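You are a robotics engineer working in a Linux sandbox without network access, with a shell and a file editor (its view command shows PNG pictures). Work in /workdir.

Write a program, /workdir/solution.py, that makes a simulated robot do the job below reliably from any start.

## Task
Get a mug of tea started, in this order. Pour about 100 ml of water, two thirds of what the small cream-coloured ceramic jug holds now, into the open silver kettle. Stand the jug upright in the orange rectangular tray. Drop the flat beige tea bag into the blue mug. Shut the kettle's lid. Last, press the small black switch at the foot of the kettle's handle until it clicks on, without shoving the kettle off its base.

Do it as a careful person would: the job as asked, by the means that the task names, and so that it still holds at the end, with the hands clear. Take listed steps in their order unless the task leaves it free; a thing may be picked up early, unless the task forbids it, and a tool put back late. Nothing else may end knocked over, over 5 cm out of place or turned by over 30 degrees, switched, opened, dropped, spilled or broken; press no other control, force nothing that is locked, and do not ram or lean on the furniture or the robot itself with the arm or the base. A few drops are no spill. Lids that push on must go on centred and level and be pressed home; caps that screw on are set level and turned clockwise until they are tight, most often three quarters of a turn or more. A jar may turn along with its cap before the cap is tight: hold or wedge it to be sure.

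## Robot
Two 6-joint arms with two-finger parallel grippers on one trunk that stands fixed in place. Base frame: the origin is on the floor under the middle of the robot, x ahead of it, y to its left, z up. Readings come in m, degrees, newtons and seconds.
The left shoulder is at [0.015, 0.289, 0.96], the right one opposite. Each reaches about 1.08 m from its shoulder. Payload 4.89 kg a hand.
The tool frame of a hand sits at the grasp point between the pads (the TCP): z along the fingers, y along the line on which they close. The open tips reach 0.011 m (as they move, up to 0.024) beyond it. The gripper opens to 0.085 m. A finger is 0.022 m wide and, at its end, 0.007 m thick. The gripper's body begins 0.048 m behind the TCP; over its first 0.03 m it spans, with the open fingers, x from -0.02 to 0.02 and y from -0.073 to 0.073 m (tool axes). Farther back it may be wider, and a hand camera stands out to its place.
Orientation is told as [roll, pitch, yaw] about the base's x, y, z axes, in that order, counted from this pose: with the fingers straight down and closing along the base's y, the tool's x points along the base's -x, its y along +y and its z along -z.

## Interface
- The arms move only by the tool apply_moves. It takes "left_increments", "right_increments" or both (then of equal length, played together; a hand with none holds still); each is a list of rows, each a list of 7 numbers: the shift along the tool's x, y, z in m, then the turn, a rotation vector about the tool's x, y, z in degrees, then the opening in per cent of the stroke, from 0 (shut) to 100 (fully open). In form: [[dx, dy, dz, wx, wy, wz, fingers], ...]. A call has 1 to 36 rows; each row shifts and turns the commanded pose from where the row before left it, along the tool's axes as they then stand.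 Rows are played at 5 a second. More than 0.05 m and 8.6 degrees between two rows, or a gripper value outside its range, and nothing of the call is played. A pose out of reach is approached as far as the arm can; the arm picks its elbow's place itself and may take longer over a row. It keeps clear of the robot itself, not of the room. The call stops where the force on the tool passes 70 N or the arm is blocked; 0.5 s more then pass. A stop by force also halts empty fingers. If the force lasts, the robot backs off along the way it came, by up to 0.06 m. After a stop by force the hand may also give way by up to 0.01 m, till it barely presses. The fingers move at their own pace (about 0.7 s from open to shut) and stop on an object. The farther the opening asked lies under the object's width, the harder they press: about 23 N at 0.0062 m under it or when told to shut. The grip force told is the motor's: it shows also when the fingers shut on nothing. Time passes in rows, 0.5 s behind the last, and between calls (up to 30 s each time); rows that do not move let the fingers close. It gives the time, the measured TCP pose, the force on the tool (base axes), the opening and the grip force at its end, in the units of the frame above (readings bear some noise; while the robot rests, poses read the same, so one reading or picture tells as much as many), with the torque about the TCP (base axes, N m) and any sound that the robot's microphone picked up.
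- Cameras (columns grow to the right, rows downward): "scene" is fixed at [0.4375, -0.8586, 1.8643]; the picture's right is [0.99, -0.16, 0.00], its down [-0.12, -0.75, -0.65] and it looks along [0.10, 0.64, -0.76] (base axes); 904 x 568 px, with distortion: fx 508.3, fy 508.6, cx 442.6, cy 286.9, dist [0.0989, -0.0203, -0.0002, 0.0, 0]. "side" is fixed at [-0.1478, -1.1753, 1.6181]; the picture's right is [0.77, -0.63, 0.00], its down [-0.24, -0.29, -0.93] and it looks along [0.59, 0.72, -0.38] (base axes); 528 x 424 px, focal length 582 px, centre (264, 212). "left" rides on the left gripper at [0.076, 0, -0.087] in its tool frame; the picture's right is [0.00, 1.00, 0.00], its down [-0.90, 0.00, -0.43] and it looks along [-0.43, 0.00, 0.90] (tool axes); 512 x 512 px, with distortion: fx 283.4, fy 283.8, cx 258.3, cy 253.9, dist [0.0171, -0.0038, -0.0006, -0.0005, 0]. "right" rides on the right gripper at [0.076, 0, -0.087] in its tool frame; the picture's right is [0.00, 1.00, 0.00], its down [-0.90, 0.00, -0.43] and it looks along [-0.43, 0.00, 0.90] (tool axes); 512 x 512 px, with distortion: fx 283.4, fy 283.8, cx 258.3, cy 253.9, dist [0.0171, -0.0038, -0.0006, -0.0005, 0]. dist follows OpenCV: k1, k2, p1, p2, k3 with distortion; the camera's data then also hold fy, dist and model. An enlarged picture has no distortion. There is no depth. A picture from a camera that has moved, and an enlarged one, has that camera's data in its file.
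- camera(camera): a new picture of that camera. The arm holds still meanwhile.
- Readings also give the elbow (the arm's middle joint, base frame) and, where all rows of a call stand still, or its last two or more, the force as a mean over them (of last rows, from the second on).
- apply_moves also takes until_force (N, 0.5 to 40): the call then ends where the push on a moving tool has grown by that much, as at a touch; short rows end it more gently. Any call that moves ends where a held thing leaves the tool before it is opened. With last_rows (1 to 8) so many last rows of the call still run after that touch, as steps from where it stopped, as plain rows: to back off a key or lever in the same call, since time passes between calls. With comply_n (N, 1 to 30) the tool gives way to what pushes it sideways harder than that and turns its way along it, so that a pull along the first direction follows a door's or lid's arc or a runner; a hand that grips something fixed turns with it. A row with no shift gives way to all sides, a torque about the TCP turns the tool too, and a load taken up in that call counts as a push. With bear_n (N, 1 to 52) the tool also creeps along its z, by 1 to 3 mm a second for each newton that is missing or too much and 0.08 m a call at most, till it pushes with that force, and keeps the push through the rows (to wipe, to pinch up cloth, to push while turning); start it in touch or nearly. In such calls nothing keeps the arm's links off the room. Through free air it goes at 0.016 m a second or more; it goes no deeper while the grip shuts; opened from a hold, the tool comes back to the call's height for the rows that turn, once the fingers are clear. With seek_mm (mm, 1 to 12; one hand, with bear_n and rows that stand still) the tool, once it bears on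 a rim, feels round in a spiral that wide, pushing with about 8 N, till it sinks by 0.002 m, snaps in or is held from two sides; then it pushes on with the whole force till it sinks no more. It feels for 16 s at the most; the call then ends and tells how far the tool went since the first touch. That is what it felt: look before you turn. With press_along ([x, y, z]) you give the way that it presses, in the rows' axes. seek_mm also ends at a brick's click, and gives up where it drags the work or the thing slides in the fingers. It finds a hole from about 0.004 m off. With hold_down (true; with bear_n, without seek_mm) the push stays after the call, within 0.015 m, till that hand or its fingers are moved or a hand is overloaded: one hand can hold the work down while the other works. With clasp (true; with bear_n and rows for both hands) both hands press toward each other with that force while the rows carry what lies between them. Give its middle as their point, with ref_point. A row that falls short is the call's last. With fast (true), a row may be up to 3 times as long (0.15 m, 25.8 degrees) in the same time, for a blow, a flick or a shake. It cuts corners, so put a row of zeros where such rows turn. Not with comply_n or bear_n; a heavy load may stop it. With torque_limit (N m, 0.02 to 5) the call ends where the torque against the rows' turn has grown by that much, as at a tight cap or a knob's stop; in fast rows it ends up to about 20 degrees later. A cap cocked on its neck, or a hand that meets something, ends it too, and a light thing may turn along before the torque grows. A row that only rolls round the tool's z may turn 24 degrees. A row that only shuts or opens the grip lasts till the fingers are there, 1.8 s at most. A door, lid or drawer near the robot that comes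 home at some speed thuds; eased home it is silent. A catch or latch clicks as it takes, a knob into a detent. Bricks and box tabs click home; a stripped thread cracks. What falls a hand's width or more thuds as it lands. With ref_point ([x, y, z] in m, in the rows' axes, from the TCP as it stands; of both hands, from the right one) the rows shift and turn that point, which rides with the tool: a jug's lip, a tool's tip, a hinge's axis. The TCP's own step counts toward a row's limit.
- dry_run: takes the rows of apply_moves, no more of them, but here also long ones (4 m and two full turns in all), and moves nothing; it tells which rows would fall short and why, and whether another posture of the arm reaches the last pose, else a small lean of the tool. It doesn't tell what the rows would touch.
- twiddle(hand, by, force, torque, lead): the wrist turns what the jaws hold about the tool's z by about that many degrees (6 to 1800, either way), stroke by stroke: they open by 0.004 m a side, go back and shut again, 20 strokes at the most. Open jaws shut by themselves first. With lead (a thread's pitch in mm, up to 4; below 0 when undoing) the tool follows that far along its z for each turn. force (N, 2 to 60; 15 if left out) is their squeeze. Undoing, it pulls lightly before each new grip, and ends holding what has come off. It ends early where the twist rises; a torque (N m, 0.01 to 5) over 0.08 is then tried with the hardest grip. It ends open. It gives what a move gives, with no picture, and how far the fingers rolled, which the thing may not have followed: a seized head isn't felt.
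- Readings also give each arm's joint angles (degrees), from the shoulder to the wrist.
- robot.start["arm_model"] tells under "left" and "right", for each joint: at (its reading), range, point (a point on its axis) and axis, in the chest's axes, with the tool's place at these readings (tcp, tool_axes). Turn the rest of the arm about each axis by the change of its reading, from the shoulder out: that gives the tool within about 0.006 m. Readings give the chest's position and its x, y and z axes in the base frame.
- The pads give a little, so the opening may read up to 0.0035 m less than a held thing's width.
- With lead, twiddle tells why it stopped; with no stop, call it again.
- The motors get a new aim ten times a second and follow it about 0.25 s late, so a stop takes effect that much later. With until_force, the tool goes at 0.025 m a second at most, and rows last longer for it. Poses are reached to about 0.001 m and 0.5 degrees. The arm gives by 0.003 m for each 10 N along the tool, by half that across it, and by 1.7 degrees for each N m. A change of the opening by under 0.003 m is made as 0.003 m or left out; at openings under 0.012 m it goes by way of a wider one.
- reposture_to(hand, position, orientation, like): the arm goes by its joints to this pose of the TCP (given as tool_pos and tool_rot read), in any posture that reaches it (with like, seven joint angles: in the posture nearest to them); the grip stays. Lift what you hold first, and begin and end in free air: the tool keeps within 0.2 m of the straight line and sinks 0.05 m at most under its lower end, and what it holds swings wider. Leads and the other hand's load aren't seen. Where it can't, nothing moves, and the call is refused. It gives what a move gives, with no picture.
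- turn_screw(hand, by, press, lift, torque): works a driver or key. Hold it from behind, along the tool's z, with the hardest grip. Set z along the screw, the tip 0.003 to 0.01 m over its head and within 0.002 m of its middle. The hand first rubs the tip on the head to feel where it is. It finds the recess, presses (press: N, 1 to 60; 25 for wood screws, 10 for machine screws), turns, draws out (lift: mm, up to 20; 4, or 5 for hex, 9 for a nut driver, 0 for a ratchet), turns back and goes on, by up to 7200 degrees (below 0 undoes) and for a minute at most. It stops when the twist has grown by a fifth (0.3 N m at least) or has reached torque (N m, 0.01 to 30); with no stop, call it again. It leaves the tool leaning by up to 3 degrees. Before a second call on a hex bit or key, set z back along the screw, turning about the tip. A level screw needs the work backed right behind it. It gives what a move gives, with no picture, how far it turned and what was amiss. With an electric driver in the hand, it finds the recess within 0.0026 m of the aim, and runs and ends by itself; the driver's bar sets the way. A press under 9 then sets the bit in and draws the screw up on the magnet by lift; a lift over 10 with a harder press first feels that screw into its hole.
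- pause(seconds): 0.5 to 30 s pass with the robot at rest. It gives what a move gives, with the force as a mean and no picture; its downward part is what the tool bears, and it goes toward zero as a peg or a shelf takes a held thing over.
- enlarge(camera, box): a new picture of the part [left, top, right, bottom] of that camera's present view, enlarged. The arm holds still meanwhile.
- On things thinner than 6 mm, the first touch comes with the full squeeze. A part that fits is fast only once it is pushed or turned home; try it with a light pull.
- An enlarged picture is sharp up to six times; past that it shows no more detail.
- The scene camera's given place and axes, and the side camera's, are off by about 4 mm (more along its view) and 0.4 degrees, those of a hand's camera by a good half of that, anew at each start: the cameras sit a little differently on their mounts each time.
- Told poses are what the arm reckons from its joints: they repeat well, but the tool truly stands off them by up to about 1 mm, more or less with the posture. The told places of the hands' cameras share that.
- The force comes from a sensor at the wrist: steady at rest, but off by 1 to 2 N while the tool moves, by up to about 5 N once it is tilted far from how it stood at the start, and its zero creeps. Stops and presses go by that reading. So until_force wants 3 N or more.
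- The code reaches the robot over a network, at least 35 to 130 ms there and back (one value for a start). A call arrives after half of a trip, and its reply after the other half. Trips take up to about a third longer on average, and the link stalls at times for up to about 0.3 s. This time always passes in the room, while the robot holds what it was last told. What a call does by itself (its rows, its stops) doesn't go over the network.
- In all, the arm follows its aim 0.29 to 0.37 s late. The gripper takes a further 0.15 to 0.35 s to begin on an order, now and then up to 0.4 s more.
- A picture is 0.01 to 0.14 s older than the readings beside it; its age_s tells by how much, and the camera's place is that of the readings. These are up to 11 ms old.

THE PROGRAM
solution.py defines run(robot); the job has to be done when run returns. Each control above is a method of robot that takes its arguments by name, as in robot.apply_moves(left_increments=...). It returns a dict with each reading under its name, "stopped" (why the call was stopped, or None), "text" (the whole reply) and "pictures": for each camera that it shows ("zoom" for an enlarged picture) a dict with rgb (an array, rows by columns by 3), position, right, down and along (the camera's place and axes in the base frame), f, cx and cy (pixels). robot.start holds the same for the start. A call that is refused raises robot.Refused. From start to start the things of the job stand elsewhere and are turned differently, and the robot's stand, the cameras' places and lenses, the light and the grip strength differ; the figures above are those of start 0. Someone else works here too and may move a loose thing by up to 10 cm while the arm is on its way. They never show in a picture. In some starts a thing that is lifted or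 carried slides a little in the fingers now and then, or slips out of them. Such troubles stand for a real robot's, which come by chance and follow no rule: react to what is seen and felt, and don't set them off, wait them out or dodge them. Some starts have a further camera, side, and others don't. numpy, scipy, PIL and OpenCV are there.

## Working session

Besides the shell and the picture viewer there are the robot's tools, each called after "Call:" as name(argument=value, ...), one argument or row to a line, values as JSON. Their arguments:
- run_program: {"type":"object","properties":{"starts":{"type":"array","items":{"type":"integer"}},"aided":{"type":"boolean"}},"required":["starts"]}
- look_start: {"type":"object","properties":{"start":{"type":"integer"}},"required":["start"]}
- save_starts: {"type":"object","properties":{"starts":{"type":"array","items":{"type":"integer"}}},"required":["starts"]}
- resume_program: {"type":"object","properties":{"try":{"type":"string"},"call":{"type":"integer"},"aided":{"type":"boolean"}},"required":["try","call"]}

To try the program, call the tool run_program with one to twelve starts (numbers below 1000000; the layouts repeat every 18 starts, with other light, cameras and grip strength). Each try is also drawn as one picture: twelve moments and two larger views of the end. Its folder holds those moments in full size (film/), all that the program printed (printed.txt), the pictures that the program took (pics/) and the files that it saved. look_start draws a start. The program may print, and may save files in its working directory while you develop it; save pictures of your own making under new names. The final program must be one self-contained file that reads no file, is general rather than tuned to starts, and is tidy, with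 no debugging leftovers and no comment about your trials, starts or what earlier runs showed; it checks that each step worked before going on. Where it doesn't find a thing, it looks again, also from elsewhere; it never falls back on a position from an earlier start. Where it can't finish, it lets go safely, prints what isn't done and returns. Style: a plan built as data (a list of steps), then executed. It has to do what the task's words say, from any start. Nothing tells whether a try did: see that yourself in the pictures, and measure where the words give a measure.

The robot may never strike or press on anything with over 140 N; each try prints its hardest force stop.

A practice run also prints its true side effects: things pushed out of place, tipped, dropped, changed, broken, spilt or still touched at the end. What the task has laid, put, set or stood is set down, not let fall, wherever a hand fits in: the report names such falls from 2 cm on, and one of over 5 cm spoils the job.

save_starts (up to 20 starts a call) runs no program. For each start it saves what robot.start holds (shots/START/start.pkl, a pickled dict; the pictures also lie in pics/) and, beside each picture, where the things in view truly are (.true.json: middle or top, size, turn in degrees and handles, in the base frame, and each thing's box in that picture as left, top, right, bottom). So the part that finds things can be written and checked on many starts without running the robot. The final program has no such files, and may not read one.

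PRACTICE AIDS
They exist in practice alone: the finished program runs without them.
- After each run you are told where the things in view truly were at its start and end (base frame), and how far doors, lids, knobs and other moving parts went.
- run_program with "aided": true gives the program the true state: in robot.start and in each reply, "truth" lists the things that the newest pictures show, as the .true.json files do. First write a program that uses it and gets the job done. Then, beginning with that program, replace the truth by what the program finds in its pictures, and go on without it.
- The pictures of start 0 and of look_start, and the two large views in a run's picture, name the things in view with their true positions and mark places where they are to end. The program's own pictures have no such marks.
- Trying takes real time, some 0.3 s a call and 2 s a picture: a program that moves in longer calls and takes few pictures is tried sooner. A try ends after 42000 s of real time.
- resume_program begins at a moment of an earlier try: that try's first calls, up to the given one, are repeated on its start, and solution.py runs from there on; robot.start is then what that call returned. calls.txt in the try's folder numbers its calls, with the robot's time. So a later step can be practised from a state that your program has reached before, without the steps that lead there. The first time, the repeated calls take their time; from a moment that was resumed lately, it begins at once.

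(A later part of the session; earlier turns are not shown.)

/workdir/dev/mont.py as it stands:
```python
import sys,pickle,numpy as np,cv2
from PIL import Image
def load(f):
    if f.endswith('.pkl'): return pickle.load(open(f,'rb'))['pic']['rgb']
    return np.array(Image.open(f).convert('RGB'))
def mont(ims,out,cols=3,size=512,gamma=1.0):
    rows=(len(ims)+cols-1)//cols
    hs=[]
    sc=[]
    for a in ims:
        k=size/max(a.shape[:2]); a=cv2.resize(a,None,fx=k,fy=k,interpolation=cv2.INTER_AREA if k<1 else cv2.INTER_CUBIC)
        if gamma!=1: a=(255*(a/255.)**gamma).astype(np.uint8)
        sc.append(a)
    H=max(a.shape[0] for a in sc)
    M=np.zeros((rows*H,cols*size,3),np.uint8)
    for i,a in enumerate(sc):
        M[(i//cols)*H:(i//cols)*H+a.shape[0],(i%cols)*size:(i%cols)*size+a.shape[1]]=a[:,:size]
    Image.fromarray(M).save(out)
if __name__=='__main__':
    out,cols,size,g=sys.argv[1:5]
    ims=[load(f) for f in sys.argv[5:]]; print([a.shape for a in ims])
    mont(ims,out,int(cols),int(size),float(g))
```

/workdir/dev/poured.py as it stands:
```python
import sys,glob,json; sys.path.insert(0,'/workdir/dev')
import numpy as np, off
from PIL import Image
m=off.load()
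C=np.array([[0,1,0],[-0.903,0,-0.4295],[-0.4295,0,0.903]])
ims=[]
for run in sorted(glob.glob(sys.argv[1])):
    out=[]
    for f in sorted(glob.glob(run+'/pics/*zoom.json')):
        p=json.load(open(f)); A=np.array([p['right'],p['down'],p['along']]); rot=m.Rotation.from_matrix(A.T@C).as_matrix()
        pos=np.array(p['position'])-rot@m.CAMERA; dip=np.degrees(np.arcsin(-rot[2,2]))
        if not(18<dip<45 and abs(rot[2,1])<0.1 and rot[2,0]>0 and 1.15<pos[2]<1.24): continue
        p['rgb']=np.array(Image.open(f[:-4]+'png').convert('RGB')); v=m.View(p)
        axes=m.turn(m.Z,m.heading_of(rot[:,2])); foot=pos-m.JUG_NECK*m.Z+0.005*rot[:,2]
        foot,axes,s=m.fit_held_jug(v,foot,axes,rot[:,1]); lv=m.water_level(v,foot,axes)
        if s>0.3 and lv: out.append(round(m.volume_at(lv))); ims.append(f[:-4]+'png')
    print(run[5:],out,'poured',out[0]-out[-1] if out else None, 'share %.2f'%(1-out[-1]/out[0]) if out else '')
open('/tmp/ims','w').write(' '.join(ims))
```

View /workdir/view/a.png

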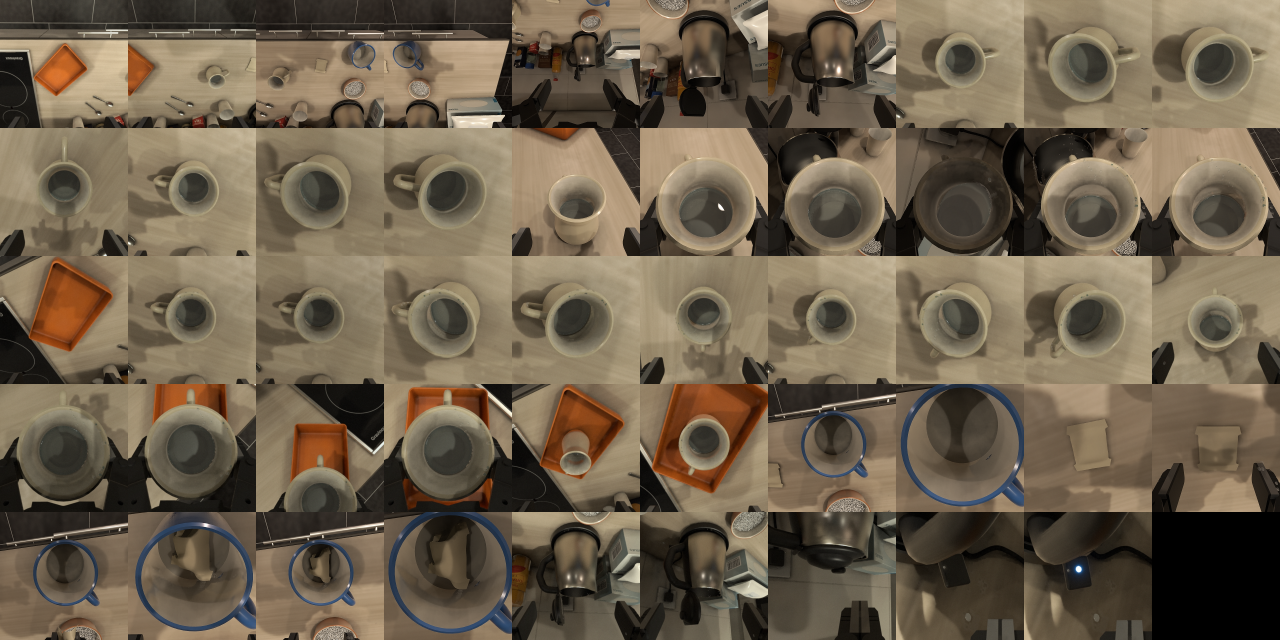

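Call:
run_program(
  starts=[1035,1036,1037,1038,1039,1040],
)

```text
start 1035: the program ran to its end; ended at 332 s after 190 calls; force stops 0; side effects: none; picture: runs/031_start1035/film.png
truly, at the start (base frame, m): milk jug middle [0.593, -0.163, 0.971], turned -17.0 degrees; kettle middle [0.831, 0.049, 1.031], turned -78.0 degrees; parts tray middle [0.559, -0.568, 0.94], turned 117.0 degrees; tea bag middle [0.55, -0.07, 0.924]; mug middle [0.535, 0.269, 0.966], turned -150.0 degrees; kettle lid middle [0.836, 0.03, 1.177], turned to 82.0 degrees (shut 0.0, open 82.0); kettle switch middle [0.89, -0.012, 0.958], turned to -0.0 degrees (shut 0.0, open 14.0)
truly, at the end (base frame, m): milk jug middle [0.558, -0.569, 0.974], turned -146.0 degrees; kettle middle [0.831, 0.049, 1.031], turned -78.0 degrees; parts tray middle [0.559, -0.568, 0.94], turned 117.0 degrees; tea bag middle [0.547, 0.285, 0.933]; mug middle [0.535, 0.269, 0.966], turned -150.0 degrees; kettle lid middle [0.826, 0.075, 1.125], turned to -0.0 degrees (shut 0.0, open 82.0); kettle switch middle [0.89, -0.011, 0.949], turned to 14.0 degrees (shut 0.0, open 14.0)
truly, parts that move: kettle lid turns from 0 (shut) to 82 (open) degrees: 82 at the start, -0 to 82 on the way, -0 at the end; kettle switch turns from 0 (shut) to 14 (open) degrees: -0 at the start, -0 to 14 on the way, 14 at the end; glass cupboard door turns from 0 (shut) to 100 (open) degrees: 0 at the start, 0 to 0 on the way, 0 at the end; mug cupboard door turns from 0 (shut) to 100 (open) degrees: 0 at the start, 0 to 0 on the way, 0 at the end; cutlery drawer slides from 0 (shut) to 420 (open) mm: 0 at the start, 0 to 0 on the way, 0 at the end; utensil drawer slides from 0 (shut) to 420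 (open) mm: 0 at the start, 0 to 0 on the way, 0 at the end; hob power key slides from 0 (shut) to 2 (open) mm: -0 at the start, -0 to -0 on the way, -0 at the end
Done: find the things
Done: pour the water into the kettle
Done: put the jug down for the other hand
Done: stand the jug in the tray
Done: drop the tea bag into the mug
Done: shut the kettle's lid
Done: press the kettle's switch
Done: take the hands away

start 1036: the program ran to its end; ended at 402 s after 208 calls; force stops 0; side effects: none; picture: runs/031_start1036/film.png
truly, at the start (base frame, m): milk jug middle [0.557, -0.149, 0.971], turned 64.0 degrees; kettle middle [0.831, 0.149, 1.031], turned -78.0 degrees; parts tray middle [0.576, -0.452, 0.94], turned 101.0 degrees; tea bag middle [0.55, 0.03, 0.924]; mug middle [0.587, 0.465, 0.966], turned 55.0 degrees; kettle lid middle [0.836, 0.13, 1.177], turned to 82.0 degrees (shut 0.0, open 82.0); kettle switch middle [0.89, 0.088, 0.958], turned to -0.0 degrees (shut 0.0, open 14.0)
truly, at the end (base frame, m): milk jug middle [0.583, -0.455, 0.975], turned -134.0 degrees; kettle middle [0.831, 0.149, 1.031], turned -78.0 degrees; parts tray middle [0.576, -0.452, 0.94], turned 101.0 degrees; tea bag middle [0.576, 0.451, 0.935]; mug middle [0.587, 0.465, 0.966], turned 56.0 degrees; kettle lid middle [0.826, 0.175, 1.125], turned to -0.0 degrees (shut 0.0, open 82.0); kettle switch middle [0.89, 0.089, 0.949], turned to 14.0 degrees (shut 0.0, open 14.0)
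truly, parts that move: kettle lid turns from 0 (shut) to 82 (open) degrees: 82 at the start, -0 to 82 on the way, -0 at the end; kettle switch turns from 0 (shut) to 14 (open) degrees: -0 at the start, -0 to 14 on the way, 14 at the end; glass cupboard door turns from 0 (shut) to 100 (open) degrees: 0 at the start, 0 to 0 on the way, 0 at the end; cutlery drawer slides from 0 (shut) to 420 (open) mm: 0 at the start, 0 to 0 on the way, 0 at the end; utensil drawer slides from 0 (shut) to 420 (open) mm: 0 at the start, 0 to 0 on the way, 0 at the end
Done: find the things
Done: pour the water into the kettle
Done: put the jug down for the other hand
Done: stand the jug in the tray
Done: drop the tea bag into the mug
Done: shut the kettle's lid
Done: press the kettle's switch
Done: take the hands away

start 1037: the program ran to its end; ended at 355 s after 194 calls; force stops 0; side effects: none; picture: runs/031_start1037/film.png
truly, at the start (base frame, m): milk jug middle [0.588, -0.175, 0.971], turned 17.0 degrees; kettle middle [0.881, 0.099, 1.031], turned -78.0 degrees; parts tray middle [0.581, -0.377, 0.94], turned 13.0 degrees; tea bag middle [0.6, -0.02, 0.924]; mug middle [0.575, 0.435, 0.966], turned -89.0 degrees; kettle lid middle [0.886, 0.08, 1.177], turned to 82.0 degrees (shut 0.0, open 82.0); kettle switch middle [0.94, 0.038, 0.958], turned to -0.0 degrees (shut 0.0, open 14.0)
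truly, at the end (base frame, m): milk jug middle [0.59, -0.384, 0.975], turned -126.0 degrees; kettle middle [0.881, 0.099, 1.031], turned -78.0 degrees; parts tray middle [0.581, -0.377, 0.94], turned 13.0 degrees; tea bag middle [0.573, 0.456, 0.935]; mug middle [0.574, 0.436, 0.966], turned -88.0 degrees; kettle lid middle [0.876, 0.125, 1.125], turned to -0.0 degrees (shut 0.0, open 82.0); kettle switch middle [0.94, 0.039, 0.949], turned to 14.0 degrees (shut 0.0, open 14.0)
truly, parts that move: kettle lid turns from 0 (shut) to 82 (open) degrees: 82 at the start, -0 to 82 on the way, -0 at the end; kettle switch turns from 0 (shut) to 14 (open) degrees: -0 at the start, -0 to 14 on the way, 14 at the end; cutlery drawer slides from 0 (shut) to 420 (open) mm: 0 at the start, 0 to 0 on the way, 0 at the end; utensil drawer slides from 0 (shut) to 420 (open) mm: 0 at the start, 0 to 0 on the way, 0 at the end
Done: find the things
Done: pour the water into the kettle
Done: put the jug down for the other hand
Done: stand the jug in the tray
Done: drop the tea bag into the mug
Done: shut the kettle's lid
Done: press the kettle's switch
Done: take the hands away

start 1038: the program ran to its end; ended at 354 s after 193 calls; force stops 0; side effects: none; picture: runs/031_start1038/film.png
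truly, at the start (base frame, m): milk jug middle [0.603, -0.11, 0.971], turned -90.0 degrees; kettle middle [0.831, 0.149, 1.031], turned -78.0 degrees; parts tray middle [0.59, -0.33, 0.94], turned 0.0 degrees; tea bag middle [0.55, 0.03, 0.924]; mug middle [0.58, 0.351, 0.966], turned -90.0 degrees; kettle lid middle [0.836, 0.131, 1.177], turned to 82.0 degrees (shut 0.0, open 82.0); kettle switch middle [0.89, 0.088, 0.958], turned to -0.0 degrees (shut 0.0, open 14.0)
truly, at the end (base frame, m): milk jug middle [0.594, -0.334, 0.975], turned -121.0 degrees; kettle middle [0.831, 0.149, 1.031], turned -78.0 degrees; parts tray middle [0.59, -0.33, 0.94], turned 0.0 degrees; tea bag middle [0.579, 0.371, 0.934]; mug middle [0.58, 0.351, 0.966], turned -90.0 degrees; kettle lid middle [0.826, 0.175, 1.125], turned to -0.0 degrees (shut 0.0, open 82.0); kettle switch middle [0.89, 0.089, 0.949], turned to 14.0 degrees (shut 0.0, open 14.0)
truly, parts that move: kettle lid turns from 0 (shut) to 82 (open) degrees: 82 at the start, -0 to 82 on the way, -0 at the end; kettle switch turns from 0 (shut) to 14 (open) degrees: -0 at the start, -0 to 14 on the way, 14 at the end; glass cupboard door turns from 0 (shut) to 100 (open) degrees: 0 at the start, 0 to 0 on the way, 0 at the end; cutlery drawer slides from 0 (shut) to 420 (open) mm: 0 at the start, 0 to 0 on the way, 0 at the end; utensil drawer slides from 0 (shut) to 420 (open) mm: 0 at the start, 0 to 0 on the way, 0 at the end
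Done: find the things
Done: pour the water into the kettle
Done: put the jug down for the other hand
Done: stand the jug in the tray
Done: drop the tea bag into the mug
Done: shut the kettle's lid
Done: press the kettle's switch
Done: take the hands away

start 1039: the program ran to its end; ended at 338 s after 186 calls; force stops 0; side effects: none; picture: runs/031_start1039/film.png
truly, at the start (base frame, m): milk jug middle [0.65, -0.015, 0.971], turned 155.0 degrees; kettle middle [0.831, 0.099, 1.031], turned -78.0 degrees; parts tray middle [0.531, -0.391, 0.94], turned -15.0 degrees; tea bag middle [0.55, -0.02, 0.924]; mug middle [0.632, 0.417, 0.966], turned -13.0 degrees; kettle lid middle [0.836, 0.08, 1.177], turned to 82.0 degrees (shut 0.0, open 82.0); kettle switch middle [0.89, 0.038, 0.958], turned to -0.0 degrees (shut 0.0, open 14.0)
truly, at the end (base frame, m): milk jug middle [0.532, -0.397, 0.975], turned -126.0 degrees; kettle middle [0.831, 0.099, 1.031], turned -78.0 degrees; parts tray middle [0.531, -0.391, 0.94], turned -15.0 degrees; tea bag middle [0.61, 0.421, 0.936]; mug middle [0.632, 0.417, 0.966], turned -13.0 degrees; kettle lid middle [0.826, 0.125, 1.125], turned to -0.0 degrees (shut 0.0, open 82.0); kettle switch middle [0.89, 0.039, 0.949], turned to 14.0 degrees (shut 0.0, open 14.0)
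truly, parts that move: kettle lid turns from 0 (shut) to 82 (open) degrees: 82 at the start, -0 to 82 on the way, -0 at the end; kettle switch turns from 0 (shut) to 14 (open) degrees: -0 at the start, -0 to 14 on the way, 14 at the end; glass cupboard door turns from 0 (shut) to 100 (open) degrees: 0 at the start, 0 to 0 on the way, 0 at the end; mug cupboard door turns from 0 (shut) to 100 (open) degrees: 0 at the start, 0 to 0 on the way, 0 at the end; cutlery drawer slides from 0 (shut) to 420 (open) mm: 0 at the start, 0 to 0 on the way, 0 at the end; utensil drawer slides from 0 (shut) to 420 (open) mm: 0 at the start, 0 to 0 on the way, 0 at the end
Done: find the things
Done: pour the water into the kettle
Done: put the jug down for the other hand
Done: stand the jug in the tray
Done: drop the tea bag into the mug
Done: shut the kettle's lid
Done: press the kettle's switch
Done: take the hands away

start 1040: the program ran to its end; ended at 343 s after 189 calls; force stops 0; side effects: none; picture: runs/031_start1040/film.png
truly, at the start (base frame, m): milk jug middle [0.492, -0.101, 0.971], turned 3.0 degrees; kettle middle [0.831, 0.149, 1.031], turned -78.0 degrees; parts tray middle [0.56, -0.439, 0.94], turned 93.0 degrees; tea bag middle [0.55, 0.03, 0.924]; mug middle [0.546, 0.439, 0.966], turned 19.0 degrees; kettle lid middle [0.836, 0.13, 1.177], turned to 82.0 degrees (shut 0.0, open 82.0); kettle switch middle [0.89, 0.088, 0.958], turned to -0.0 degrees (shut 0.0, open 14.0)
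truly, at the end (base frame, m): milk jug middle [0.565, -0.441, 0.974], turned -133.0 degrees; kettle middle [0.831, 0.149, 1.031], turned -78.0 degrees; parts tray middle [0.56, -0.439, 0.94], turned 93.0 degrees; tea bag middle [0.529, 0.434, 0.934]; mug middle [0.546, 0.438, 0.966], turned 19.0 degrees; kettle lid middle [0.826, 0.175, 1.125], turned to -0.0 degrees (shut 0.0, open 82.0); kettle switch middle [0.89, 0.089, 0.949], turned to 14.0 degrees (shut 0.0, open 14.0)
truly, parts that move: kettle lid turns from 0 (shut) to 82 (open) degrees: 82 at the start, -0 to 82 on the way, -0 at the end; kettle switch turns from 0 (shut) to 14 (open) degrees: -0 at the start, -0 to 14 on the way, 14 at the end; glass cupboard door turns from 0 (shut) to 100 (open) degrees: 0 at the start, 0 to 0 on the way, 0 at the end; cutlery drawer slides from 0 (shut) to 420 (open) mm: 0 at the start, 0 to 0 on the way, 0 at the end; utensil drawer slides from 0 (shut) to 420 (open) mm: 0 at the start, 0 to 0 on the way, 0 at the end
Done: find the things
Done: pour the water into the kettle
Done: put the jug down for the other hand
Done: stand the jug in the tray
Done: drop the tea bag into the mug
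Done: shut the kettle's lid
Done: press the kettle's switch
Done: take the hands away
```

```bash
cd /workdir; python3 dev/poured.py 'runs/031*'; cat runs/029*/printed.txt runs/030*/printed.txt runs/031*/printed.txt | sort | uniq -c; cmp solution.py dev/v3.py && cmp solution.py runs/031_start1040/solution.py && echo same; grep -n "open(\|pickle\|truth\|imwrite\|TRUTH" solution.py; python3 - <<'EOF'
import glob
fs=sorted(glob.glob('/workdir/runs/031_start1036/pics/*zoom.png')); print(len(fs)); open('/tmp/ims2','w').write(' '.join(fs))
EOF
python3 dev/mont.py view/a.png 10 128 1 $(cat /tmp/ims2) >/dev/null
```

```text
031_start1035 [136, 131, 39] poured 97 share 0.71
031_start1036 [132, 129, 39, 50, 47, 26, 29] poured 103 share 0.78
031_start1037 [135, 42] poured 93 share 0.69
031_start1038 [128, 37] poured 91 share 0.71
031_start1039 [130, 36] poured 94 share 0.72
031_start1040 [131, 38] poured 93 share 0.71
     18 Done: drop the tea bag into the mug
     18 Done: find the things
     18 Done: pour the water into the kettle
     18 Done: press the kettle's switch
     18 Done: put the jug down for the other hand
     18 Done: shut the kettle's lid
     18 Done: stand the jug in the tray
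     18 Done: take the hands away
same
51
```

View /workdir/view/a.png

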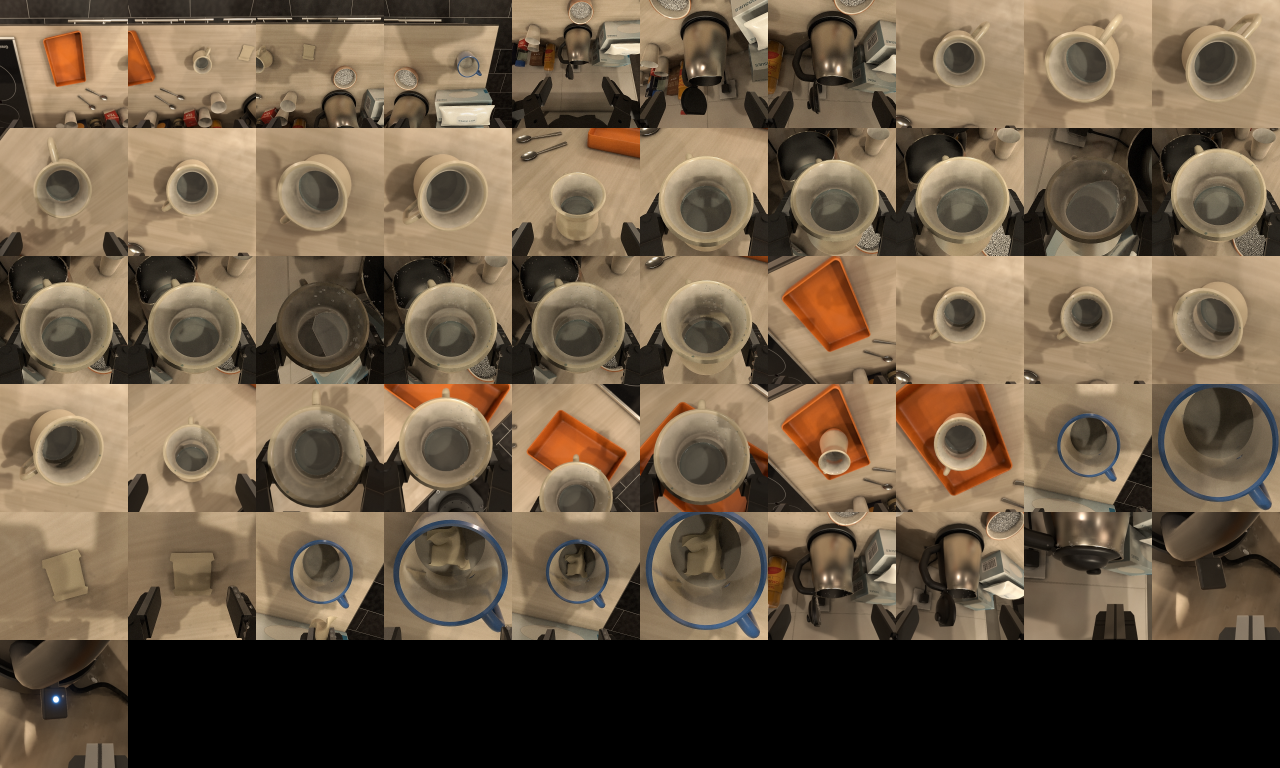

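```bash
cd /workdir; sed -e 's/out.append(round(m.volume_at(lv)))/out.append(round(float(np.degrees(np.arccos(axes[2,2]))),1))/' -e "s/    print(run\[5:\],out,.*/    print(run[5:],'lean',out) if len(out)>2 else None/" dev/poured.py > /tmp/lean.py; for g in 029 030 031; do python3 /tmp/lean.py "runs/$g*"; done; grep -n "#" solution.py | grep -iv "^[0-9]*:\s*# ----" | grep -i "start \|trial\|run \|earlier\|debug\|test"; cmp solution.py dev/v3.py && echo final
```

```text
029_start1027 lean [4.0, 0.5, 0.5]
029_start1028 lean [3.5, 0.5, 1.0]
030_start1033 lean [4.0, 0.0, 3.5, 1.0]
031_start1035 lean [5.5, 0.5, 0.5]
031_start1036 lean [3.5, 0.5, 8.5, 0.0, 0.5, 4.0, 0.0]
final
```

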